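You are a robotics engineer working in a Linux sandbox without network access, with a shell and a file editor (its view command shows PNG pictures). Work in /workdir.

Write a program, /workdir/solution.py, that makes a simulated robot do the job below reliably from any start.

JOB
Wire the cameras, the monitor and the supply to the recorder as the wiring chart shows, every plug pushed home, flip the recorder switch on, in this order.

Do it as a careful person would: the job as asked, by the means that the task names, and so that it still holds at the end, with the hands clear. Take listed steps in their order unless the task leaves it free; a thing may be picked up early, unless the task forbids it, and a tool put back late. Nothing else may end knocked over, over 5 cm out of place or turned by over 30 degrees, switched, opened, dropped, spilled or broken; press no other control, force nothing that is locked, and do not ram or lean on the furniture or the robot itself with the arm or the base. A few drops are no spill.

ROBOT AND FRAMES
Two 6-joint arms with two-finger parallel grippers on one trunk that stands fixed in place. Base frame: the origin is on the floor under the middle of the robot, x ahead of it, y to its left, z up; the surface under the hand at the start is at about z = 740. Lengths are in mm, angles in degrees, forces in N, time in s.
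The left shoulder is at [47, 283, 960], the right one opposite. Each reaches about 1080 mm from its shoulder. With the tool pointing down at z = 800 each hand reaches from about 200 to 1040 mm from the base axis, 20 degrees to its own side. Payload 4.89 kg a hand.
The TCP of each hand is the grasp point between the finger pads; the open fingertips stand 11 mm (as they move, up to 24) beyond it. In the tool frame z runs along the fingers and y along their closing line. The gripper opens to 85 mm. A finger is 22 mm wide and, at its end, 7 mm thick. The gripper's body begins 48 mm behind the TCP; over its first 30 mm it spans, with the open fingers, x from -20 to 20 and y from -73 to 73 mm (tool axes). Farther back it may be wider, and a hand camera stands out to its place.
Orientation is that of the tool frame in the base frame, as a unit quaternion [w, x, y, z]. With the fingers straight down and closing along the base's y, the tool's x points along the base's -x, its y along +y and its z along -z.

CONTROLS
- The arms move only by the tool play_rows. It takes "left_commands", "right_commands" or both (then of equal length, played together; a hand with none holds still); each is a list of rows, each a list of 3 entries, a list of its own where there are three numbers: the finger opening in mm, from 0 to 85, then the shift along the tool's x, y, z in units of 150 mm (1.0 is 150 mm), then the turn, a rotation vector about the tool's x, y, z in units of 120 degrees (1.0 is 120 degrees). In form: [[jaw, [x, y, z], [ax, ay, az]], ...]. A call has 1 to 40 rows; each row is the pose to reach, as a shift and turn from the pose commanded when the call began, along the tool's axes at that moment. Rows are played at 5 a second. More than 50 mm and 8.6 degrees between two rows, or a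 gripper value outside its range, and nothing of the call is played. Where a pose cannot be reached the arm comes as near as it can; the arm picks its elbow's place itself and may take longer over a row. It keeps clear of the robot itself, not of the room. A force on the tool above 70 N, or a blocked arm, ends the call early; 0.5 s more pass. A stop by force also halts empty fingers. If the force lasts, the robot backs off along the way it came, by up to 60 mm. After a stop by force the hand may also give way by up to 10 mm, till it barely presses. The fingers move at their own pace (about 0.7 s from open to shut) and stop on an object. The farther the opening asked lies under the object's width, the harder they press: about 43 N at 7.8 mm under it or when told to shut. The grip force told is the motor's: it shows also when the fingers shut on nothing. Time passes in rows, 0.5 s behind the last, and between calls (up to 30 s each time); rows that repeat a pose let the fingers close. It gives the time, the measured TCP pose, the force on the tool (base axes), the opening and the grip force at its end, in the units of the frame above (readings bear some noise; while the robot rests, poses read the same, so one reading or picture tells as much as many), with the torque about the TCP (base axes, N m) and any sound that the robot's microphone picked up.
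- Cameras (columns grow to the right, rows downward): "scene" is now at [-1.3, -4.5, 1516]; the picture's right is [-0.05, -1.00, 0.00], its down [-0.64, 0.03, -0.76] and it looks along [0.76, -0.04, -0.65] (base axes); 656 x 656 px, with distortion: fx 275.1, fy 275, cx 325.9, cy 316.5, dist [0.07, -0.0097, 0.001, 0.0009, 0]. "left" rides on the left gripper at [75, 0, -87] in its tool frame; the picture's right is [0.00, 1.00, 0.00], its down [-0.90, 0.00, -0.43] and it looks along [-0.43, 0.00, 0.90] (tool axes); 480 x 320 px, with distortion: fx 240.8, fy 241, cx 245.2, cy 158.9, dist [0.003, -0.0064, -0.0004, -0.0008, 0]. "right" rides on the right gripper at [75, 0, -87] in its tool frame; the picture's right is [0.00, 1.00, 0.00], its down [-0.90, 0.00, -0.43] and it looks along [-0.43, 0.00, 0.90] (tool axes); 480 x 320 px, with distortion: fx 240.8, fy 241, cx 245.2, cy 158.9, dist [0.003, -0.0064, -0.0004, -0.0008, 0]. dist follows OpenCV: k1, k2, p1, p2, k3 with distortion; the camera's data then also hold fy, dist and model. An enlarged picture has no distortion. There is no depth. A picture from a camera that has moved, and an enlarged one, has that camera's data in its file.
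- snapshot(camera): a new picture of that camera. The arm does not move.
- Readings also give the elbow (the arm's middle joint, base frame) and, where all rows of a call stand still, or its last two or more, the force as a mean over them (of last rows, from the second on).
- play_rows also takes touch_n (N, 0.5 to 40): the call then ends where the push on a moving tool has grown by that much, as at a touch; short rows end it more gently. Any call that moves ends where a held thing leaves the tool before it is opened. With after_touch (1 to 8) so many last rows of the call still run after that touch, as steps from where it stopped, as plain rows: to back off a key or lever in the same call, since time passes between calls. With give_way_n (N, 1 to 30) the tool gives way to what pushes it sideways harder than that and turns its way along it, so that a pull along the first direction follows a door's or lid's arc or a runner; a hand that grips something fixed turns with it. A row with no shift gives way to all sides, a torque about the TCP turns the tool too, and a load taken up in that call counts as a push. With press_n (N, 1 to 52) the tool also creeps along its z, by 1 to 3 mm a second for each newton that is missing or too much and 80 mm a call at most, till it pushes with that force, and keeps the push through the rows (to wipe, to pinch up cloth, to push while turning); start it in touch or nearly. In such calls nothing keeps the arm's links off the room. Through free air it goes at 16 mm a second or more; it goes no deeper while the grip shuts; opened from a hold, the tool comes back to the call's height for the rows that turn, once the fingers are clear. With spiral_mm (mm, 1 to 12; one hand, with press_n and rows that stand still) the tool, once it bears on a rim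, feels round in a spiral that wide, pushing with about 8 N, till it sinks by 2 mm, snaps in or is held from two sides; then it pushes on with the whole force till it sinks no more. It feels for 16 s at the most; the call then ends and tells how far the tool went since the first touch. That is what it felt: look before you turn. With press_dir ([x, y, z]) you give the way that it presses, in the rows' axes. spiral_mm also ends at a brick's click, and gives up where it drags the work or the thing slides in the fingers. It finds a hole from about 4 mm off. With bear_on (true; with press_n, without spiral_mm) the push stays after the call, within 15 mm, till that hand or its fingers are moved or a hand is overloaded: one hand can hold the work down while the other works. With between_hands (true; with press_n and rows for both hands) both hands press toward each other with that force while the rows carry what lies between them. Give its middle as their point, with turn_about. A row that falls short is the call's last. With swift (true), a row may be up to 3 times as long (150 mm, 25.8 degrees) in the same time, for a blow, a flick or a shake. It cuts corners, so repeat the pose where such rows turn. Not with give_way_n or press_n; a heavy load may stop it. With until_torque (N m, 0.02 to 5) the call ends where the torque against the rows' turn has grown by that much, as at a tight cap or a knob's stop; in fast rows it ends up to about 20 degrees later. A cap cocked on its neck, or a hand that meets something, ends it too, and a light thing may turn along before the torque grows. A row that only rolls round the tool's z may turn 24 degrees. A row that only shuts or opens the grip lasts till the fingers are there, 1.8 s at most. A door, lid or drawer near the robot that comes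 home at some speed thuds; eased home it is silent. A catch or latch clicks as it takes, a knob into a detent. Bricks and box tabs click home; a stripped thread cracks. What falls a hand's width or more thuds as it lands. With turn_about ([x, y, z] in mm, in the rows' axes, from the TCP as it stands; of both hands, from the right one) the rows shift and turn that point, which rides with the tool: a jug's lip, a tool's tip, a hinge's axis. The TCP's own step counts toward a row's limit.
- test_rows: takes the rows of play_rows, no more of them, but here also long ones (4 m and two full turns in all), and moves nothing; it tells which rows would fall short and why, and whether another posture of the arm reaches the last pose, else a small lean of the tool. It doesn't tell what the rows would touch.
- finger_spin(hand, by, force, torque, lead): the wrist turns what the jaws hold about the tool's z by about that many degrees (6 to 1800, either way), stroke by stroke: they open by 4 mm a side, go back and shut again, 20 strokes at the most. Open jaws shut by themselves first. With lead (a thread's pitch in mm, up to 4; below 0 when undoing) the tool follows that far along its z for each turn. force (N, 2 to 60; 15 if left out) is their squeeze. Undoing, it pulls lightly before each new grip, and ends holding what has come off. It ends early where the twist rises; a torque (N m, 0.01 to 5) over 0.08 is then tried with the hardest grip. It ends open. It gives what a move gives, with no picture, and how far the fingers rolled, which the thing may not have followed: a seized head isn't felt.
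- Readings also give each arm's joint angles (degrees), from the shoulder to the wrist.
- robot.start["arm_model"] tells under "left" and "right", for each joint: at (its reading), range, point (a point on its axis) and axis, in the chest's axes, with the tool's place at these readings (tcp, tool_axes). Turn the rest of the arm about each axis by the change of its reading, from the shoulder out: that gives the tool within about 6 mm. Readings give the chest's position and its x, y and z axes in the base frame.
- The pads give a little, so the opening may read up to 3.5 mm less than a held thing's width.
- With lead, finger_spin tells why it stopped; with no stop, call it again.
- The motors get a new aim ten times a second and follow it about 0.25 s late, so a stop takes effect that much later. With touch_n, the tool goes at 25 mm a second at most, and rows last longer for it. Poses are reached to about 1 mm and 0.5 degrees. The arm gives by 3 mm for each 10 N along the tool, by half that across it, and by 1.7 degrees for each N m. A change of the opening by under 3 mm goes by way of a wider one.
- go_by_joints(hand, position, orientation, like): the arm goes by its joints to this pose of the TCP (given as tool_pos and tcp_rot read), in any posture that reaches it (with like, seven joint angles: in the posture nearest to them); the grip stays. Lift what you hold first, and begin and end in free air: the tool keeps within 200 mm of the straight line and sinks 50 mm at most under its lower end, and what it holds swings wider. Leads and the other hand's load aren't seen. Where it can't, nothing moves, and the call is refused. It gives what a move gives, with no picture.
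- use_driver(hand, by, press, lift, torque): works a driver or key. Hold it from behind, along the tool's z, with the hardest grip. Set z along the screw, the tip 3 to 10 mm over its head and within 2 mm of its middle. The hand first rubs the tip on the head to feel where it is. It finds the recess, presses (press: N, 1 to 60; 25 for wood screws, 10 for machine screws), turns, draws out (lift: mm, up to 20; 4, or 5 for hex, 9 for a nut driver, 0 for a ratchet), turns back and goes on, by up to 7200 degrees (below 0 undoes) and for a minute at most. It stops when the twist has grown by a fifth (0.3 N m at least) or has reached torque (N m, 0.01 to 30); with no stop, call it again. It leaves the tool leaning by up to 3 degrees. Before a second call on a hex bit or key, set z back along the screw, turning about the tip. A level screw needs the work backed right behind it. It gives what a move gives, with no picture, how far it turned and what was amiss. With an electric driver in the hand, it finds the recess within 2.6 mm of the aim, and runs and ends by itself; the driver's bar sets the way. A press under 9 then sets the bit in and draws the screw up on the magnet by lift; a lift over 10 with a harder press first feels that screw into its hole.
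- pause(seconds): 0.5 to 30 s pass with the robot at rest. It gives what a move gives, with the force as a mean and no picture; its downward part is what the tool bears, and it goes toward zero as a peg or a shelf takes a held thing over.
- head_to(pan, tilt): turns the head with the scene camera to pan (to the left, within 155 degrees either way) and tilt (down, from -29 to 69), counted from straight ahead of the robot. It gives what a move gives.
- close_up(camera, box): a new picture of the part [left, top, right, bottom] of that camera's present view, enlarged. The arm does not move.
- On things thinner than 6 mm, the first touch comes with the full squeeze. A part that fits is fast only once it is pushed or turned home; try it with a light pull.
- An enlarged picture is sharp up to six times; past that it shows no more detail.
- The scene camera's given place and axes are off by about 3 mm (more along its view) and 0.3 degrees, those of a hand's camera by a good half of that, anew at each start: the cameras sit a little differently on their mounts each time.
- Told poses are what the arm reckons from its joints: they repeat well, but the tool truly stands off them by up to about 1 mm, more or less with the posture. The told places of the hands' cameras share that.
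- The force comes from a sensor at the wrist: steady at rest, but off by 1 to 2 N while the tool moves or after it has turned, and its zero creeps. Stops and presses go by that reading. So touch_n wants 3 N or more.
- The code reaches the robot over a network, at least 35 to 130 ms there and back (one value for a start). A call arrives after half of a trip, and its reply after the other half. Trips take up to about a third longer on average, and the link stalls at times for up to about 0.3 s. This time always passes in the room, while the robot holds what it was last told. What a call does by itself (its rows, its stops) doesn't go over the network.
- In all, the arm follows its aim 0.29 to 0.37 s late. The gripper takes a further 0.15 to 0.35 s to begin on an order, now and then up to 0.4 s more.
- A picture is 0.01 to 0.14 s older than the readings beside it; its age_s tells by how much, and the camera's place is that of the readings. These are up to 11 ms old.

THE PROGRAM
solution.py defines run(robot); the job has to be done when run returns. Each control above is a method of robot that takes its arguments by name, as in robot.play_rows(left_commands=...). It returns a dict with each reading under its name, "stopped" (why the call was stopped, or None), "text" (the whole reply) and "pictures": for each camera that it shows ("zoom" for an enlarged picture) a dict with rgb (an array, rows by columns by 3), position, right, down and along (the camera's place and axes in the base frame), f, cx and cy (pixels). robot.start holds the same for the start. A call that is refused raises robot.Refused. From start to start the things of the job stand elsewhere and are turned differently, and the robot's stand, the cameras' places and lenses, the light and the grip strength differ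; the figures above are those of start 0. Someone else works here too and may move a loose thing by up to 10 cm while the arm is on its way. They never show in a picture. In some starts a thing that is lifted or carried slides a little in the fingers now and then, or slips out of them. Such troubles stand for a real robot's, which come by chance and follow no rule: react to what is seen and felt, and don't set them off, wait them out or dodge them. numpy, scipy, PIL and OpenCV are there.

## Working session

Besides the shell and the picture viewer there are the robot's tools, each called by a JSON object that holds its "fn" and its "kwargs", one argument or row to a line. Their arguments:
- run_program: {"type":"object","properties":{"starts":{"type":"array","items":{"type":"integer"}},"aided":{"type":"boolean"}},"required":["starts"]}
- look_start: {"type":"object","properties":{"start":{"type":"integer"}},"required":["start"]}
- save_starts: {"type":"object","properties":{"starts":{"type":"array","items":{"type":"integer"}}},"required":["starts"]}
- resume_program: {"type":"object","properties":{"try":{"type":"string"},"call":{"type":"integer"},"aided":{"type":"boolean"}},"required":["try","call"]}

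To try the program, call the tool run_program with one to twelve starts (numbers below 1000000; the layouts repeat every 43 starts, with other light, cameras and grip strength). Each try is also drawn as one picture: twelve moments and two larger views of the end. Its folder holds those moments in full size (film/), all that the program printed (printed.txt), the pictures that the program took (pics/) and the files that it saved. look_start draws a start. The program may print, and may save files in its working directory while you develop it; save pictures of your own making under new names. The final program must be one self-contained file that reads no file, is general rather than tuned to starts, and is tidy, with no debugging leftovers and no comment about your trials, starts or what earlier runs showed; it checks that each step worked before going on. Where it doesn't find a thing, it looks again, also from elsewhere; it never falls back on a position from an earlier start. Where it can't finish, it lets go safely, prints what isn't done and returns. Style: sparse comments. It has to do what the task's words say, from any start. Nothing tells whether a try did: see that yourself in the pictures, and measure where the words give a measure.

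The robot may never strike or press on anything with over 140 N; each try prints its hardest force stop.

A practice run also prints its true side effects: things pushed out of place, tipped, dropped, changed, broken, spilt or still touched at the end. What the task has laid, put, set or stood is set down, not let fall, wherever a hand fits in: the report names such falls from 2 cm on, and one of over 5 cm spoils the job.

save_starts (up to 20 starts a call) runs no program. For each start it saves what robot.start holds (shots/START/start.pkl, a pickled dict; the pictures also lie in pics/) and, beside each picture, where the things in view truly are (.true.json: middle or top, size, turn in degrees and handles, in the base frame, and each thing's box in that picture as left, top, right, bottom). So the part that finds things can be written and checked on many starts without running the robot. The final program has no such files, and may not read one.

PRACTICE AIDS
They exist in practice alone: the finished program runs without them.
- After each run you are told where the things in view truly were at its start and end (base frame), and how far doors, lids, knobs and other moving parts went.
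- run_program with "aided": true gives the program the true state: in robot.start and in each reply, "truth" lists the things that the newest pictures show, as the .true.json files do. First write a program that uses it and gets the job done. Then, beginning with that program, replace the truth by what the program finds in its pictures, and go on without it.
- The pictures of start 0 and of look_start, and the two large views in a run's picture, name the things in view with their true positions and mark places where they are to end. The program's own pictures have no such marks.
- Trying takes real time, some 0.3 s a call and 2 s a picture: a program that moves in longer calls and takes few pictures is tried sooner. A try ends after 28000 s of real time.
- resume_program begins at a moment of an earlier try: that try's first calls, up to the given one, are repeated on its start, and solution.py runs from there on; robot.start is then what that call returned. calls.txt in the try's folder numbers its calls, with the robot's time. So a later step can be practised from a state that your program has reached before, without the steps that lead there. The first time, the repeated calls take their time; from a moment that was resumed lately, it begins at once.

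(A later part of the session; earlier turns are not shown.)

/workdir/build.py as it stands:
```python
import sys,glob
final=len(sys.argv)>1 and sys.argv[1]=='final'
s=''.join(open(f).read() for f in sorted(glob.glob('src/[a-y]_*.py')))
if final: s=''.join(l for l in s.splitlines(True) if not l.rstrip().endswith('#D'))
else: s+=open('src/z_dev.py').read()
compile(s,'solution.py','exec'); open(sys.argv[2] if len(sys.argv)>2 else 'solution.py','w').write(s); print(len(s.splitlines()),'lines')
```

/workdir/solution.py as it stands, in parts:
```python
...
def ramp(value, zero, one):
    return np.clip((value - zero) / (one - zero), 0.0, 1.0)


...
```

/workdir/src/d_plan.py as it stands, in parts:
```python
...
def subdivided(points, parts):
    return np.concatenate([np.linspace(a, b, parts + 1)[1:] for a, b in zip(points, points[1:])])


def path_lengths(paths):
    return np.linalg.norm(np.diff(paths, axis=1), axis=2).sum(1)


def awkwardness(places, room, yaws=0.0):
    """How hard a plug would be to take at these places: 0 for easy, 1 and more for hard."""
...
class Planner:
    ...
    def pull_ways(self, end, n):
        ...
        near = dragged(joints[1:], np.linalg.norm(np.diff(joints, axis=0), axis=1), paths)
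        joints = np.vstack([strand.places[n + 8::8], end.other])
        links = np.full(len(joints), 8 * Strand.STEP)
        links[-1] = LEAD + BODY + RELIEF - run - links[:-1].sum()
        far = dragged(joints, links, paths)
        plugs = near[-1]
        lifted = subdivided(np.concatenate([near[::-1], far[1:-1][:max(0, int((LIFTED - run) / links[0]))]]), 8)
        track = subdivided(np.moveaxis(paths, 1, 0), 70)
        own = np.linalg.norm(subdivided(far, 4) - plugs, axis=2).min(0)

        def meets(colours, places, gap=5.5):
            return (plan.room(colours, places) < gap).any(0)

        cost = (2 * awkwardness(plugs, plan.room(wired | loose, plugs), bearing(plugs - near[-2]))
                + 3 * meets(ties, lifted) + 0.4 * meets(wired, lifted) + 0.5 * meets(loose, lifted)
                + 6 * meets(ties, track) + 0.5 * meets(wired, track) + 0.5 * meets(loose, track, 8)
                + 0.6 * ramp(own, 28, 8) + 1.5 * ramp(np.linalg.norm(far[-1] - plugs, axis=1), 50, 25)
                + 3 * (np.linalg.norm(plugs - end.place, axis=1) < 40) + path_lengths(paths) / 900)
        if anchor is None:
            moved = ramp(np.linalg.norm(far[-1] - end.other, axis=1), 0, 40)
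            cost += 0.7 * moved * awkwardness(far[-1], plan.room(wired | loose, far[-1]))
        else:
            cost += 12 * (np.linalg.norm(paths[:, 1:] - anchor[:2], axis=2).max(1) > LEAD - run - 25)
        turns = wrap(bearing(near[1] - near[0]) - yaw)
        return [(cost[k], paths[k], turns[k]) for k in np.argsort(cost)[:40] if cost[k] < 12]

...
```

View /workdir/tmp/m.png

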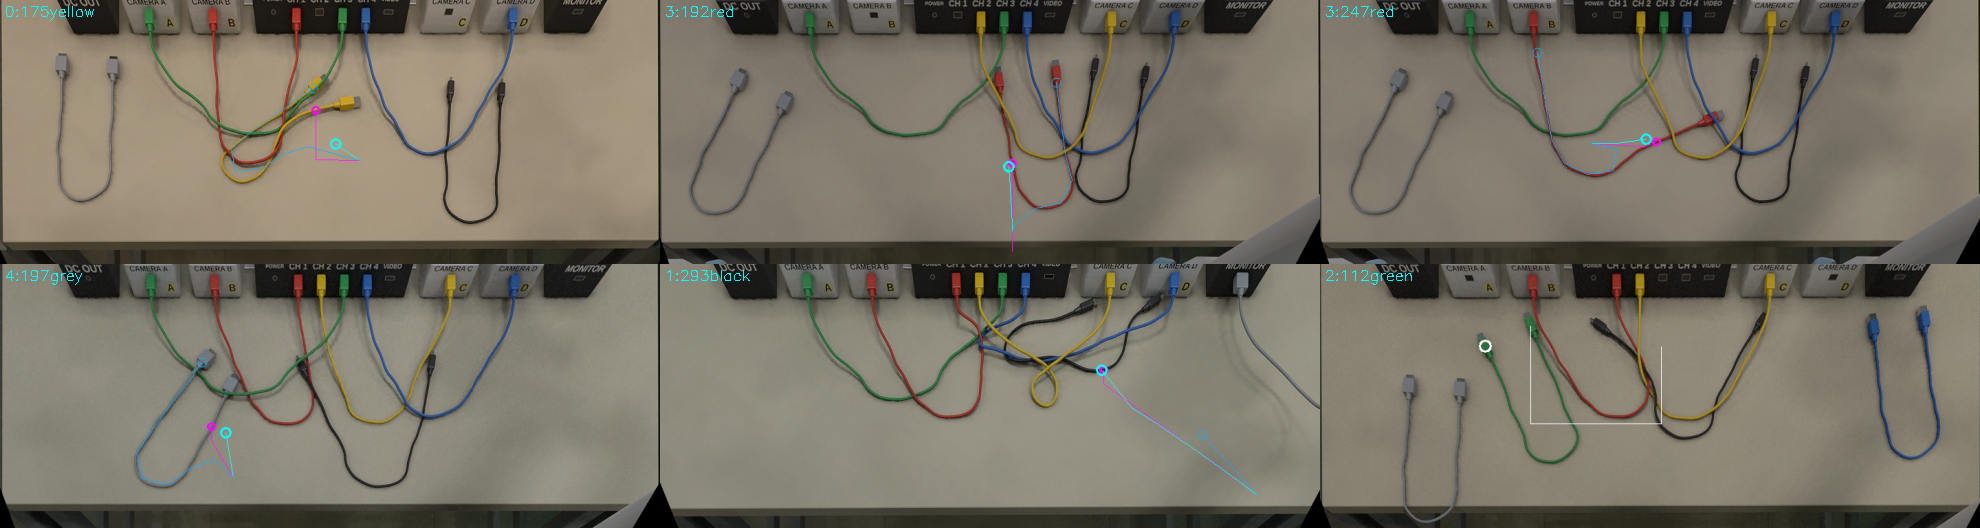

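```bash
cd /workdir && python - <<'E'
s=open('src/d_plan.py').read()
s=s.replace('''                + 3 * (np.linalg.norm(plugs - end.place, axis=1) < 40) + path_lengths(paths) / 900)
''','''                + 3 * (np.linalg.norm(plugs - end.place, axis=1) < 40) + lengths.sum(1) / 900
                + ramp(-(legs[:, 0] * legs[:, 1]).sum(1) / (lengths[:, 0] + 1), 0, 50))
''')
s=s.replace('''        own = np.linalg.norm(subdivided(far''','''        legs = np.diff(paths, axis=1)
        lengths = np.linalg.norm(legs, axis=2)
        own = np.linalg.norm(subdivided(far''')
s=s.replace('''def path_lengths(paths):
    return np.linalg.norm(np.diff(paths, axis=1), axis=2).sum(1)


''','')
open('src/d_plan.py','w').write(s)
E
python build.py && python t4.py 010_3:194 | tail -1; python -m pyflakes solution.py 2>&1 | head
```

```text
1624 lines
   -> pull left run 132.0 [16, 16, 67]
python3.13: No module named pyflakes
```

{"fn": "run_program", "kwargs": {
  "starts": [8,9,10,11,12,13,14,15,16,17,18,19]
}}

```text
start 8: the program ran to its end; ended at 878 s after 456 calls; force stops 0; side effects: none; picture: runs/012_start8/film.png
truly, at the start (base frame, mm): black lead middle [457.0, -44.0, 743.0]; black plug middle [594.0, -48.0, 746.0], turned -113.0 degrees; black plug middle [581.0, -130.0, 746.0], turned -110.0 degrees; red lead middle [550.0, -72.0, 746.0]; red plug middle [693.0, -73.0, 746.0], turned -108.0 degrees; red plug middle [665.0, -161.0, 746.0], turned -108.0 degrees; yellow lead middle [521.0, 53.0, 744.0]; yellow plug middle [671.0, 99.0, 746.0], turned -89.0 degrees; yellow plug middle [650.0, 9.0, 746.0], turned -85.0 degrees; green lead middle [550.0, 217.0, 743.0]; green plug middle [691.0, 263.0, 746.0], turned -90.0 degrees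; green plug middle [691.0, 171.0, 746.0], turned -90.0 degrees; blue lead middle [544.0, -235.0, 743.0]; blue plug middle [684.0, -280.0, 746.0], turned -126.0 degrees; blue plug middle [631.0, -355.0, 746.0], turned -126.0 degrees; grey lead middle [493.0, 412.0, 743.0]
truly, at the end (base frame, mm): black lead middle [640.0, 329.0, 759.0]; black plug middle [751.0, 485.0, 777.0], turned -90.0 degrees; black plug middle [751.0, 160.0, 777.0], turned -90.0 degrees; red lead middle [620.0, 207.0, 755.0]; red plug middle [753.0, 265.0, 776.0], turned -90.0 degrees; red plug middle [753.0, 120.0, 777.0], turned -90.0 degrees; yellow lead middle [633.0, -6.0, 754.0]; yellow plug middle [753.0, 80.0, 777.0], turned -91.0 degrees; yellow plug middle [753.0, -144.0, 776.0], turned -92.0 degrees; green lead middle [641.0, 206.0, 755.0]; green plug middle [753.0, 375.0, 776.0], turned -89.0 degrees; green plug middle [753.0, 40.0, 776.0], turned -91.0 degrees; blue lead middle [628.0, -118.0, 755.0]; blue plug middle [753.0, 0.0, 776.0], turned -90.0 degrees; blue plug middle [754.0, -255.0, 776.0], turned -90.0 degrees; grey lead middle [640.0, -207.0, 758.0]
chart: CH 1 red to camera B, CH 2 yellow to camera C, CH 3 green to camera A, CH 4 blue to camera D
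red lead: other leads lie too near the red plug
grey lead: other leads lie too near the grey plug
all leads are wired and the recorder is on

start 9: the program ran to its end; ended at 1397 s after 704 calls; force stops 0; side effects: none; picture: runs/012_start9/film.png
truly, at the start (base frame, mm): black lead middle [538.0, -191.0, 743.0]; black plug middle [671.0, -156.0, 746.0], turned -85.0 degrees; black plug middle [679.0, -248.0, 746.0], turned -85.0 degrees; red lead middle [514.0, 38.0, 744.0]; red plug middle [661.0, 8.0, 746.0], turned -124.0 degrees; red plug middle [608.0, -70.0, 746.0], turned -114.0 degrees; yellow lead middle [504.0, 74.0, 744.0]; yellow plug middle [612.0, 146.0, 746.0], turned -81.0 degrees; yellow plug middle [666.0, 72.0, 747.0], turned -78.0 degrees; green lead middle [472.0, 214.0, 743.0]; green plug middle [567.0, 328.0, 746.0], turned -58.0 degrees; green plug middle [616.0, 250.0, 746.0], turned -58.0 degrees; blue lead middle [453.0, -343.0, 743.0]; blue plug middle [573.0, -257.0, 746.0], turned -72.0 degrees; blue plug middle [601.0, -344.0, 746.0], turned -72.0 degrees; grey lead middle [439.0, 373.0, 742.0]
truly, at the end (base frame, mm): black lead middle [537.0, -202.0, 743.0]; black plug middle [669.0, -157.0, 746.0], turned -74.0 degrees; black plug middle [680.0, -247.0, 746.0], turned -86.0 degrees; red lead middle [618.0, 185.0, 753.0]; red plug middle [753.0, 265.0, 776.0], turned -88.0 degrees; red plug middle [753.0, 119.0, 776.0], turned -88.0 degrees; yellow lead middle [626.0, -20.0, 757.0]; yellow plug middle [753.0, -145.0, 776.0], turned 90.0 degrees; yellow plug middle [753.0, 80.0, 776.0], turned 90.0 degrees; green lead middle [598.0, 226.0, 753.0]; green plug middle [753.0, 374.0, 776.0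], turned -87.0 degrees; green plug middle [658.0, 37.0, 751.0], turned -103.0 degrees; blue lead middle [627.0, -122.0, 757.0]; blue plug middle [754.0, 0.0, 776.0], turned -90.0 degrees; blue plug middle [753.0, -255.0, 776.0], turned -90.0 degrees; grey lead middle [439.0, 373.0, 742.0]
chart: CH 1 red to camera B, CH 2 yellow to camera C, CH 3 green to camera A, CH 4 blue to camera D
yellow lead: the yellow plug is not clearly seen
yellow lead: the yellow plug is not clearly seen
green lead: other leads lie too near the green plug
green lead: the green plug has slipped in the fingers
green lead: the green plug has slipped in the fingers
green lead: the green plug has slipped in the fingers
green lead: the green plug has slipped in the fingers
green lead: the green plug has slipped in the fingers
green lead: the green plug has slipped in the fingers
green lead: the green plug has slipped in the fingers
green lead: the green plug has slipped in the fingers
green lead: the green plug has slipped in the fingers
green lead: other leads lie too near the green plug
green lead: the grip on the green plug reads 19.3 mm
green lead: the green plug has slipped in the fingers
green lead: the left hand stopped in row 3 (left hand): the held thing left the tool
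stopped: a lead could not be wired
not done: socket supply, socket power, socket ch3, socket video, socket monitor, the switch

start 10: the program ran to its end; ended at 553 s after 305 calls; force stops 0; side effects: cctv green lead a on the floor; cctv green lead b on the floor; picture: runs/012_start10/film.png
truly, at the start (base frame, mm): black lead middle [667.0, -127.0, 744.0]; black plug middle [814.0, -134.0, 746.0], turned -112.0 degrees; black plug middle [780.0, -220.0, 746.0], turned -112.0 degrees; red lead middle [612.0, -72.0, 743.0]; red plug middle [755.0, -36.0, 746.0], turned -94.0 degrees; red plug middle [749.0, -128.0, 746.0], turned -94.0 degrees; yellow lead middle [644.0, 105.0, 744.0]; yellow plug middle [794.0, 127.0, 746.0], turned -93.0 degrees; yellow plug middle [770.0, 39.0, 746.0], turned -99.0 degrees; green lead middle [615.0, 177.0, 744.0]; green plug middle [720.0, 282.0, 746.0], turned -63.0 degrees; green plug middle [760.0, 204.0, 746.0], turned -66.0 degrees; blue lead middle [593.0, -422.0, 743.0]; blue plug middle [711.0, -333.0, 746.0], turned -71.0 degrees; blue plug middle [741.0, -420.0, 746.0], turned -71.0 degrees; grey lead middle [617.0, 369.0, 743.0]
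truly, at the end (base frame, mm): black lead middle [672.0, -55.0, 743.0]; black plug middle [754.0, 129.0, 746.0], turned -42.0 degrees; black plug middle [805.0, -213.0, 746.0], turned -126.0 degrees; red lead middle [716.0, 150.0, 756.0]; red plug middle [853.0, 215.0, 776.0], turned -90.0 degrees; red plug middle [853.0, 70.0, 777.0], turned -90.0 degrees; yellow lead middle [723.0, -79.0, 754.0]; yellow plug middle [853.0, 30.0, 776.0], turned -90.0 degrees; yellow plug middle [853.0, -194.0, 776.0], turned -91.0 degrees; green lead middle [415.0, -63.0, 9.0]; green plug middle [325.0, 74.0, 8.0], turned 23.0 degrees; green plug middle [396.0, -25.0, 7.0], turned 102.0 degrees; blue lead middle [727.0, -172.0, 758.0]; blue plug middle [853.0, -50.0, 776.0], turned -90.0 degrees; blue plug middle [853.0, -305.0, 777.0], turned -90.0 degrees; grey lead middle [614.0, 375.0, 743.0]
chart: CH 1 red to camera B, CH 2 yellow to camera C, CH 3 green to camera A, CH 4 blue to camera D
green lead: no plug of it is in view and within reach
green lead: no plug of it is in view and within reach
green lead: no plug of it is in view and within reach
green lead: no plug of it is in view and within reach
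green lead: no plug of it is in view and within reach
green lead: no plug of it is in view and within reach
green lead: no plug of it is in view and within reach
green lead: no plug of it is in view and within reach
green lead: no plug of it is in view and within reach
green lead: no plug of it is in view and within reach
green lead: no plug of it is in view and within reach
green lead: no plug of it is in view and within reach
green lead: no plug of it is in view and within reach
green lead: no plug of it is in view and within reach
green lead: no plug of it is in view and within reach
stopped: a lead could not be wired
not done: socket supply, socket camera1, socket power, socket ch3, socket video, socket monitor, the switch

start 11: the program ran to its end; ended at 1086 s after 655 calls; force stops 0; side effects: cctv black lead a on the floor; cctv black lead b on the floor; picture: runs/012_start11/film.png
truly, at the start (base frame, mm): black lead middle [677.0, -175.0, 743.0]; black plug middle [821.0, -146.0, 746.0], turned -97.0 degrees; black plug middle [810.0, -237.0, 746.0], turned -97.0 degrees; red lead middle [681.0, -80.0, 745.0]; red plug middle [800.0, 1.0, 746.0], turned -73.0 degrees; red plug middle [827.0, -87.0, 746.0], turned -73.0 degrees; yellow lead middle [585.0, 19.0, 743.0]; yellow plug middle [727.0, 61.0, 746.0], turned -92.0 degrees; yellow plug middle [724.0, -31.0, 746.0], turned -92.0 degrees; green lead middle [634.0, 176.0, 743.0]; green plug middle [772.0, 230.0, 746.0], turned -87.0 degrees; green plug middle [777.0, 138.0, 746.0], turned -87.0 degrees; blue lead middle [588.0, -294.0, 743.0]; blue plug middle [693.0, -191.0, 747.0], turned -62.0 degrees; blue plug middle [734.0, -273.0, 746.0], turned -63.0 degrees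; grey lead middle [504.0, 373.0, 740.0]
truly, at the end (base frame, mm): black lead middle [575.0, 569.0, 8.0]; black plug middle [417.0, 486.0, 7.0], turned -50.0 degrees; black plug middle [537.0, 464.0, 6.0], turned -51.0 degrees; red lead middle [719.0, 210.0, 756.0]; red plug middle [853.0, 265.0, 776.0], turned -90.0 degrees; red plug middle [853.0, 120.0, 777.0], turned -90.0 degrees; yellow lead middle [722.0, -35.0, 755.0]; yellow plug middle [853.0, 80.0, 776.0], turned -90.0 degrees; yellow plug middle [853.0, -145.0, 776.0], turned -91.0 degrees; green lead middle [742.0, 208.0, 756.0]; green plug middle [853.0, 375.0, 776.0], turned -89.0 degrees; green plug middle [853.0, 40.0, 776.0], turned -90.0 degrees; blue lead middle [727.0, -126.0, 756.0]; blue plug middle [853.0, 0.0, 776.0], turned -90.0 degrees; blue plug middle [853.0, -255.0, 776.0], turned -90.0 degrees; grey lead middle [741.0, -204.0, 758.0]
chart: CH 1 red to camera B, CH 2 yellow to camera C, CH 3 green to camera A, CH 4 blue to camera D
the grey plug in socket monitor does not look home
the black plug in socket supply does not look home
black lead: the black plug is not clearly seen
the grey plug in socket monitor does not look home
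the grey plug in socket monitor does not look home
black lead: the black plug is not where it seemed to be
black lead: no plug of it is in view and within reach
black lead: no plug of it is in view and within reach
black lead: no plug of it is in view and within reach
black lead: no plug of it is in view and within reach
black lead: no plug of it is in view and within reach
black lead: no plug of it is in view and within reach
black lead: no plug of it is in view and within reach
black lead: no plug of it is in view and within reach
stopped: a lead could not be wired
not done: socket supply, socket power, the switch

start 12: the program ran to its end; ended at 860 s after 449 calls; force stops 0; side effects: none; picture: runs/012_start12/film.png
truly, at the start (base frame, mm): black lead middle [612.0, -159.0, 743.0]; black plug middle [756.0, -149.0, 746.0], turned -107.0 degrees; black plug middle [729.0, -237.0, 746.0], turned -107.0 degrees; red lead middle [604.0, 29.0, 743.0]; red plug middle [745.0, -15.0, 746.0], turned -126.0 degrees; red plug middle [691.0, -90.0, 746.0], turned -126.0 degrees; yellow lead middle [539.0, 121.0, 744.0]; yellow plug middle [686.0, 108.0, 746.0], turned -113.0 degrees; yellow plug middle [649.0, 23.0, 746.0], turned -113.0 degrees; green lead middle [542.0, 256.0, 743.0]; green plug middle [687.0, 284.0, 746.0], turned -97.0 degrees; green plug middle [676.0, 193.0, 746.0], turned -97.0 degrees; blue lead middle [510.0, -216.0, 743.0]; blue plug middle [657.0, -216.0, 746.0], turned -108.0 degrees; blue plug middle [629.0, -303.0, 746.0], turned -108.0 degrees; grey lead middle [566.0, 420.0, 743.0]
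truly, at the end (base frame, mm): black lead middle [713.0, 282.0, 766.0]; black plug middle [801.0, 435.0, 776.0], turned 91.0 degrees; black plug middle [802.0, 110.0, 777.0], turned 90.0 degrees; red lead middle [667.0, 141.0, 754.0]; red plug middle [803.0, 215.0, 776.0], turned -90.0 degrees; red plug middle [803.0, 70.0, 776.0], turned -90.0 degrees; yellow lead middle [673.0, -78.0, 754.0]; yellow plug middle [803.0, 30.0, 776.0], turned -90.0 degrees; yellow plug middle [803.0, -195.0, 776.0], turned -91.0 degrees; green lead middle [692.0, 155.0, 758.0]; green plug middle [803.0, 325.0, 776.0], turned -90.0 degrees; green plug middle [804.0, -10.0, 776.0], turned -90.0 degrees; blue lead middle [678.0, -168.0, 754.0]; blue plug middle [803.0, -50.0, 776.0], turned -89.0 degrees; blue plug middle [804.0, -305.0, 776.0], turned -90.0 degrees; grey lead middle [689.0, -257.0, 758.0]
chart: CH 1 red to camera B, CH 2 yellow to camera C, CH 3 green to camera A, CH 4 blue to camera D
all leads are wired and the recorder is on

start 13: the program ran to its end; ended at 849 s after 488 calls; force stops 0; side effects: none; picture: runs/012_start13/film.png
truly, at the start (base frame, mm): black lead middle [477.0, -135.0, 743.0]; black plug middle [622.0, -112.0, 746.0], turned -99.0 degrees; black plug middle [607.0, -202.0, 746.0], turned -99.0 degrees; red lead middle [558.0, -10.0, 744.0]; red plug middle [698.0, 23.0, 746.0], turned -93.0 degrees; red plug middle [698.0, -68.0, 746.0], turned -94.0 degrees; yellow lead middle [469.0, 77.0, 743.0]; yellow plug middle [600.0, 152.0, 746.0], turned -74.0 degrees; yellow plug middle [609.0, 68.0, 747.0], turned -74.0 degrees; green lead middle [488.0, 293.0, 744.0]; green plug middle [628.0, 346.0, 746.0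], turned -86.0 degrees; green plug middle [629.0, 254.0, 746.0], turned -86.0 degrees; blue lead middle [495.0, -299.0, 743.0]; blue plug middle [642.0, -311.0, 746.0], turned -112.0 degrees; blue plug middle [607.0, -396.0, 746.0], turned -112.0 degrees; grey lead middle [491.0, 315.0, 743.0]
truly, at the end (base frame, mm): black lead middle [479.0, -138.0, 743.0]; black plug middle [622.0, -112.0, 746.0], turned -99.0 degrees; black plug middle [610.0, -204.0, 746.0], turned -98.0 degrees; red lead middle [617.0, 190.0, 755.0]; red plug middle [753.0, 265.0, 776.0], turned -89.0 degrees; red plug middle [753.0, 120.0, 776.0], turned -90.0 degrees; yellow lead middle [570.0, -110.0, 757.0]; yellow plug middle [753.0, -145.0, 776.0], turned -91.0 degrees; yellow plug middle [424.0, -166.0, 747.0], turned 35.0 degrees; green lead middle [641.0, 205.0, 757.0]; green plug middle [753.0, 375.0, 776.0], turned -89.0 degrees; green plug middle [753.0, 40.0, 776.0], turned -91.0 degrees; blue lead middle [627.0, -123.0, 757.0]; blue plug middle [753.0, 0.0, 776.0], turned -89.0 degrees; blue plug middle [753.0, -255.0, 776.0], turned -90.0 degrees; grey lead middle [489.0, 315.0, 743.0]
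chart: CH 1 red to camera B, CH 2 yellow to camera C, CH 3 green to camera A, CH 4 blue to camera D
yellow lead: the yellow plug is not where it seemed to be
yellow lead: the yellow plug is not where it seemed to be
the red plug in socket ch1 does not look home
the red plug in socket camera2 does not look home
yellow lead: other leads lie too near the yellow plug
yellow lead: the yellow cable cannot be pinched there
yellow lead: the yellow cable cannot be pinched there
yellow lead: the grip on the yellow plug reads 13.3 mm
yellow lead: the grip on the yellow plug reads 13.3 mm
yellow lead: the grip on the yellow plug reads 13.3 mm
yellow lead: the yellow cable cannot be pinched there
yellow lead: the yellow cable cannot be pinched there
stopped: a lead could not be wired
not done: socket supply, socket power, socket ch2, socket video, socket monitor, the switch

start 14: the program ran to its end; ended at 2849 s after 1080 calls; force stops 0; side effects: none; picture: runs/012_start14/film.png
truly, at the start (base frame, mm): black lead middle [625.0, -267.0, 743.0]; black plug middle [767.0, -232.0, 746.0], turned -94.0 degrees; black plug middle [760.0, -324.0, 746.0], turned -94.0 degrees; red lead middle [595.0, -25.0, 744.0]; red plug middle [739.0, -5.0, 746.0], turned -100.0 degrees; red plug middle [725.0, -95.0, 746.0], turned -102.0 degrees; yellow lead middle [540.0, 77.0, 744.0]; yellow plug middle [678.0, 140.0, 746.0], turned -85.0 degrees; yellow plug middle [678.0, 54.0, 747.0], turned -79.0 degrees; green lead middle [487.0, 119.0, 742.0]; green plug middle [621.0, 182.0, 746.0], turned -83.0 degrees; green plug middle [633.0, 91.0, 746.0], turned -84.0 degrees; blue lead middle [556.0, -306.0, 744.0]; blue plug middle [694.0, -356.0, 747.0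], turned -130.0 degrees; blue plug middle [638.0, -431.0, 746.0], turned -127.0 degrees; grey lead middle [572.0, 392.0, 743.0]
truly, at the end (base frame, mm): black lead middle [625.0, -267.0, 743.0]; black plug middle [767.0, -232.0, 746.0], turned -94.0 degrees; black plug middle [760.0, -324.0, 746.0], turned -95.0 degrees; red lead middle [670.0, 159.0, 752.0]; red plug middle [803.0, 215.0, 776.0], turned -90.0 degrees; red plug middle [803.0, 70.0, 776.0], turned -90.0 degrees; yellow lead middle [673.0, -84.0, 756.0]; yellow plug middle [803.0, 30.0, 776.0], turned -88.0 degrees; yellow plug middle [804.0, -195.0, 776.0], turned -90.0 degrees; green lead middle [694.0, 148.0, 758.0]; green plug middle [803.0, 325.0, 776.0], turned -90.0 degrees; green plug middle [804.0, -10.0, 776.0], turned -90.0 degrees; blue lead middle [553.0, -137.0, 745.0]; blue plug middle [713.0, -57.0, 747.0], turned -89.0 degrees; blue plug middle [609.0, -326.0, 749.0], turned -157.0 degrees; grey lead middle [571.0, 408.0, 743.0]
chart: CH 1 red to camera B, CH 2 yellow to camera C, CH 3 green to camera A, CH 4 blue to camera D
red lead: the red plug does not go into socket ch1
yellow lead: the grip on the yellow plug reads 4.0 mm
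blue lead: the blue plug does not go into socket ch4
blue lead: the blue plug does not go into socket ch4
blue lead: the blue plug does not go into socket ch4
blue lead: the blue plug does not go into socket ch4
blue lead: the blue plug does not go into socket ch4
blue lead: the blue plug does not go into socket ch4
blue lead: the blue plug does not go into socket ch4
blue lead: the blue plug does not go into socket ch4
blue lead: the blue plug does not go into socket ch4
blue lead: the blue plug does not go into socket ch4
blue lead: the blue plug does not go into socket ch4
blue lead: the blue plug does not go into socket ch4
blue lead: the blue plug does not go into socket ch4
blue lead: the blue plug does not go into socket ch4
blue lead: the blue plug does not go into socket ch4
blue lead: the blue plug does not go into socket ch4
blue lead: the blue plug does not go into socket ch4
blue lead: the blue plug does not go into socket ch4
stopped: a lead could not be wired
not done: socket supply, socket power, socket ch4, socket video, socket camera4, socket monitor, the switch

start 15: the program ran to its end; ended at 1191 s after 633 calls; force stops 0; side effects: none; picture: runs/012_start15/film.png
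truly, at the start (base frame, mm): black lead middle [530.0, -273.0, 743.0]; black plug middle [634.0, -169.0, 746.0], turned -61.0 degrees; black plug middle [672.0, -249.0, 746.0], turned -68.0 degrees; red lead middle [580.0, -282.0, 744.0]; red plug middle [722.0, -230.0, 747.0], turned -85.0 degrees; red plug middle [717.0, -319.0, 746.0], turned -83.0 degrees; yellow lead middle [615.0, -170.0, 744.0]; yellow plug middle [724.0, -66.0, 746.0], turned -65.0 degrees; yellow plug middle [756.0, -150.0, 746.0], turned -64.0 degrees; green lead middle [561.0, 12.0, 743.0]; green plug middle [693.0, 78.0, 746.0], turned -82.0 degrees; green plug middle [706.0, -13.0, 746.0], turned -82.0 degrees; blue lead middle [597.0, -468.0, 743.0]; blue plug middle [744.0, -475.0, 746.0], turned -111.0 degrees; blue plug middle [711.0, -561.0, 746.0], turned -111.0 degrees; grey lead middle [579.0, 348.0, 743.0]
truly, at the end (base frame, mm): black lead middle [689.0, 174.0, 758.0]; black plug middle [801.0, 335.0, 777.0], turned -90.0 degrees; black plug middle [801.0, 10.0, 777.0], turned -90.0 degrees; red lead middle [668.0, 40.0, 754.0]; red plug middle [803.0, 115.0, 776.0], turned -89.0 degrees; red plug middle [803.0, -30.0, 776.0], turned -90.0 degrees; yellow lead middle [679.0, -174.0, 763.0]; yellow plug middle [803.0, -70.0, 776.0], turned -90.0 degrees; yellow plug middle [803.0, -294.0, 776.0], turned 89.0 degrees; green lead middle [692.0, 60.0, 754.0]; green plug middle [803.0, 225.0, 776.0], turned -89.0 degrees; green plug middle [803.0, -109.0, 776.0], turned -92.0 degrees; blue lead middle [677.0, -272.0, 755.0]; blue plug middle [803.0, -150.0, 776.0], turned -89.0 degrees; blue plug middle [803.0, -404.0, 776.0], turned -91.0 degrees; grey lead middle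 [690.0, -358.0, 761.0]
chart: CH 1 red to camera B, CH 2 yellow to camera C, CH 3 green to camera A, CH 4 blue to camera D
yellow lead: the yellow plug is not where it seemed to be
yellow lead: something is in the way at the yellow plug
yellow lead: other leads lie too near the yellow plug
yellow lead: the grip on the yellow plug reads 3.7 mm
yellow lead: the yellow plug is not clearly seen
yellow lead: other leads lie too near the yellow plug
yellow lead: the grip on the yellow plug reads 3.2 mm
yellow lead: other leads lie too near the yellow plug
all leads are wired and the recorder is on

start 16: the program ran to its end; ended at 662 s after 381 calls; force stops 0; side effects: cctv green lead a on the floor; cctv green lead b on the floor; picture: runs/012_start16/film.png
truly, at the start (base frame, mm): black lead middle [585.0, -83.0, 743.0]; black plug middle [731.0, -74.0, 746.0], turned -105.0 degrees; black plug middle [708.0, -163.0, 746.0], turned -105.0 degrees; red lead middle [620.0, 68.0, 743.0]; red plug middle [768.0, 76.0, 746.0], turned -105.0 degrees; red plug middle [744.0, -12.0, 746.0], turned -105.0 degrees; yellow lead middle [636.0, 263.0, 743.0]; yellow plug middle [785.0, 247.0, 746.0], turned -117.0 degrees; yellow plug middle [743.0, 166.0, 746.0], turned -118.0 degrees; green lead middle [575.0, 395.0, 745.0]; green plug middle [743.0, 379.0, 747.0], turned -114.0 degrees; green plug middle [657.0, 287.0, 747.0], turned -111.0 degrees; blue lead middle [580.0, -321.0, 743.0]; blue plug middle [691.0, -224.0, 746.0], turned -67.0 degrees; blue plug middle [727.0, -309.0, 746.0], turned -67.0 degrees; grey lead middle [661.0, 428.0, 743.0]
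truly, at the end (base frame, mm): black lead middle [585.0, -84.0, 743.0]; black plug middle [731.0, -74.0, 746.0], turned -103.0 degrees; black plug middle [708.0, -163.0, 746.0], turned -105.0 degrees; red lead middle [732.0, 264.0, 755.0]; red plug middle [853.0, 170.0, 777.0], turned -90.0 degrees; red plug middle [853.0, 315.0, 776.0], turned -90.0 degrees; yellow lead middle [724.0, 9.0, 755.0]; yellow plug middle [853.0, 130.0, 776.0], turned -90.0 degrees; yellow plug middle [853.0, -95.0, 776.0], turned -91.0 degrees; green lead middle [367.0, 188.0, 4.0]; green plug middle [411.0, 112.0, 7.0], turned 73.0 degrees; green plug middle [493.0, 65.0, 6.0], turned 37.0 degrees; blue lead middle [726.0, -74.0, 757.0]; blue plug middle [853.0, 50.0, 776.0], turned -89.0 degrees; blue plug middle [853.0, -205.0, 776.0], turned -90.0 degrees; grey lead middle [660.0, 430.0, 743.0]
chart: CH 1 red to camera B, CH 2 yellow to camera C, CH 3 green to camera A, CH 4 blue to camera D
green lead: other leads lie too near the green plug
green lead: the hand cannot get at the green plug
green lead: the green plug is not clearly seen
green lead: the green cable cannot be pinched there
green lead: the hand cannot get at the green plug
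green lead: the green cable cannot be pinched there
the green plug in socket ch3 does not look home
green lead: the grip on the green plug reads 13.2 mm
green lead: no plug of it is in view and within reach
green lead: no plug of it is in view and within reach
green lead: no plug of it is in view and within reach
green lead: no plug of it is in view and within reach
green lead: no plug of it is in view and within reach
green lead: no plug of it is in view and within reach
stopped: a lead could not be wired
not done: socket supply, socket camera1, socket power, socket ch3, socket video, socket monitor, the switch

start 17: the program ran to its end; ended at 1115 s after 620 calls; force stops 0; side effects: none; picture: runs/012_start17/film.png
truly, at the start (base frame, mm): black lead middle [459.0, -260.0, 746.0]; black plug middle [603.0, -260.0, 747.0], turned -112.0 degrees; black plug middle [578.0, -349.0, 746.0], turned -111.0 degrees; red lead middle [528.0, -210.0, 744.0]; red plug middle [619.0, -93.0, 746.0], turned -55.0 degrees; red plug middle [670.0, -171.0, 746.0], turned -56.0 degrees; yellow lead middle [485.0, 58.0, 743.0]; yellow plug middle [633.0, 55.0, 746.0], turned -109.0 degrees; yellow plug middle [602.0, -32.0, 746.0], turned -109.0 degrees; green lead middle [499.0, 314.0, 744.0]; green plug middle [643.0, 283.0, 746.0], turned -121.0 degrees; green plug middle [596.0, 204.0, 746.0], turned -121.0 degrees; blue lead middle [527.0, -350.0, 744.0]; blue plug middle [673.0, -364.0, 746.0], turned -112.0 degrees; blue plug middle [638.0, -449.0, 746.0], turned -113.0 degrees; grey lead middle [468.0, 394.0, 743.0]
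truly, at the end (base frame, mm): black lead middle [597.0, -97.0, 745.0]; black plug middle [505.0, 1.0, 747.0], turned 35.0 degrees; black plug middle [508.0, -224.0, 746.0], turned 142.0 degrees; red lead middle [625.0, -3.0, 763.0]; red plug middle [708.0, 127.0, 748.0], turned 103.0 degrees; red plug middle [701.0, 19.0, 775.0], turned -87.0 degrees; yellow lead middle [572.0, -132.0, 759.0]; yellow plug middle [704.0, -20.0, 776.0], turned -90.0 degrees; yellow plug middle [703.0, -245.0, 776.0], turned -90.0 degrees; green lead middle [592.0, 103.0, 755.0]; green plug middle [703.0, 275.0, 776.0], turned -89.0 degrees; green plug middle [703.0, -60.0, 776.0], turned -90.0 degrees; blue lead middle [583.0, -229.0, 762.0]; blue plug middle [703.0, -356.0, 776.0], turned -88.0 degrees; blue plug middle [703.0, -100.0, 776.0], turned 91.0 degrees; grey lead middle [468.0, 394.0, 743.0]
chart: CH 1 red to camera B, CH 2 yellow to camera C, CH 3 green to camera A, CH 4 blue to camera D
blue lead: the fingers did not get the blue cable alone
blue lead: other leads lie too near the blue plug
the red plug in socket camera2 does not look home
red lead: the red cable cannot be pinched there
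red lead: the red cable cannot be pinched there
red lead: the red cable cannot be pinched there
red lead: the red cable cannot be pinched there
red lead: other leads lie too near the red plug
red lead: the red cable cannot be pinched there
red lead: the red cable cannot be pinched there
red lead: the red cable cannot be pinched there
red lead: something is in the way at the red plug
red lead: the red cable cannot be pinched there
red lead: the red lead was caught or lost on the way
red lead: the red cable cannot be pinched there
red lead: the red cable cannot be pinched there
red lead: the red cable cannot be pinched there
red lead: the red cable cannot be pinched there
stopped: a lead could not be wired
not done: socket supply, socket camera2, socket power, socket video, socket monitor, the switch

start 18: the program ran to its end; ended at 860 s after 441 calls; force stops 0; side effects: none; picture: runs/012_start18/film.png
truly, at the start (base frame, mm): black lead middle [555.0, -344.0, 743.0]; black plug middle [678.0, -266.0, 746.0], turned -76.0 degrees; black plug middle [701.0, -355.0, 746.0], turned -76.0 degrees; red lead middle [558.0, -195.0, 743.0]; red plug middle [650.0, -79.0, 746.0], turned -57.0 degrees; red plug middle [701.0, -156.0, 746.0], turned -57.0 degrees; yellow lead middle [543.0, 5.0, 743.0]; yellow plug middle [681.0, 56.0, 746.0], turned -88.0 degrees; yellow plug middle [685.0, -36.0, 746.0], turned -88.0 degrees; green lead middle [448.0, 168.0, 743.0]; green plug middle [584.0, 226.0, 746.0], turned -85.0 degrees; green plug middle [592.0, 134.0, 746.0], turned -85.0 degrees; blue lead middle [434.0, -396.0, 742.0]; blue plug middle [578.0, -359.0, 747.0], turned -94.0 degrees; blue plug middle [571.0, -451.0, 746.0],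 turned -94.0 degrees; grey lead middle [451.0, 309.0, 743.0]
truly, at the end (base frame, mm): black lead middle [639.0, 220.0, 759.0]; black plug middle [752.0, 385.0, 776.0], turned -90.0 degrees; black plug middle [751.0, 60.0, 777.0], turned -90.0 degrees; red lead middle [618.0, 96.0, 753.0]; red plug middle [753.0, 165.0, 776.0], turned -90.0 degrees; red plug middle [753.0, 20.0, 776.0], turned -90.0 degrees; yellow lead middle [623.0, -128.0, 754.0]; yellow plug middle [753.0, -20.0, 776.0], turned -90.0 degrees; yellow plug middle [753.0, -244.0, 776.0], turned -91.0 degrees; green lead middle [641.0, 107.0, 758.0]; green plug middle [753.0, 275.0, 776.0], turned -90.0 degrees; green plug middle [753.0, -60.0, 776.0], turned -91.0 degrees; blue lead middle [628.0, -217.0, 756.0]; blue plug middle [753.0, -100.0, 776.0], turned -89.0 degrees; blue plug middle [753.0, -354.0, 777.0], turned -91.0 degrees; grey lead middle [640.0, -306.0, 758.0]
chart: CH 1 red to camera B, CH 2 yellow to camera C, CH 3 green to camera A, CH 4 blue to camera D
black lead: other leads lie too near the black plug
the black plug in socket supply does not look home
all leads are wired and the recorder is on

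start 19: the program ran to its end; ended at 765 s after 405 calls; force stops 0; side effects: none; picture: runs/012_start19/film.png
truly, at the start (base frame, mm): black lead middle [416.0, -132.0, 741.0]; black plug middle [548.0, -70.0, 746.0], turned -83.0 degrees; black plug middle [559.0, -161.0, 746.0], turned -83.0 degrees; red lead middle [527.0, -64.0, 744.0]; red plug middle [672.0, -37.0, 746.0], turned -98.0 degrees; red plug middle [660.0, -128.0, 746.0], turned -98.0 degrees; yellow lead middle [494.0, 101.0, 743.0]; yellow plug middle [649.0, 133.0, 746.0], turned -95.0 degrees; yellow plug middle [615.0, 44.0, 746.0], turned -87.0 degrees; green lead middle [435.0, 113.0, 743.0]; green plug middle [569.0, 172.0, 746.0], turned -86.0 degrees; green plug middle [581.0, 85.0, 746.0], turned -84.0 degrees; blue lead middle [429.0, -305.0, 742.0]; blue plug middle [556.0, -230.0, 746.0], turned -77.0 degrees; blue plug middle [576.0, -319.0, 746.0], turned -77.0 degrees; grey lead middle [553.0, 363.0, 743.0]
truly, at the end (base frame, mm): black lead middle [639.0, 275.0, 759.0]; black plug middle [751.0, 435.0, 777.0], turned -90.0 degrees; black plug middle [751.0, 110.0, 777.0], turned -90.0 degrees; red lead middle [617.0, 146.0, 755.0]; red plug middle [753.0, 215.0, 776.0], turned -90.0 degrees; red plug middle [753.0, 70.0, 776.0], turned -90.0 degrees; yellow lead middle [633.0, -100.0, 764.0]; yellow plug middle [753.0, 30.0, 776.0], turned 91.0 degrees; yellow plug middle [753.0, -194.0, 776.0], turned -91.0 degrees; green lead middle [641.0, 157.0, 755.0]; green plug middle [753.0, 325.0, 776.0], turned -88.0 degrees; green plug middle [753.0, -9.0, 776.0], turned -91.0 degrees; blue lead middle [628.0, -165.0, 760.0]; blue plug middle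 [753.0, -50.0, 776.0], turned -90.0 degrees; blue plug middle [753.0, -305.0, 777.0], turned -90.0 degrees; grey lead middle [640.0, -257.0, 758.0]
a letter is not legible
chart: CH 1 red to camera B, CH 2 yellow to camera C, CH 3 green to camera A, CH 4 blue to camera D
the black plug in socket supply does not look home
all leads are wired and the recorder is on
```

```bash
cd /workdir; ls; ls runs 2>/dev/null | tail -30
```

```text
base.py
build.py
cstat.py
dv.py
e1.py
e2.py
e3.py
e4.py
e5.py
e6.py
lib.py
mont.py
montage.py
pics
rowfit.py
rows.pkl
runs
shots
solution.py
src
src_v2
start0
t1.py
t2.py
t3.py
t4.py
tmp
tr.sh
x_exp1.py
007_start0
008_start0
008_start43
009_start0
009_start1
009_start2
009_start3
010_start0
010_start1
010_start2
010_start3
010_start4
010_start5
010_start6
010_start7
011_start0
011_start5
011_start7
012_start10
012_start11
012_start12
012_start13
012_start14
012_start15
012_start16
012_start17
012_start18
012_start19
012_start8
012_start9
```

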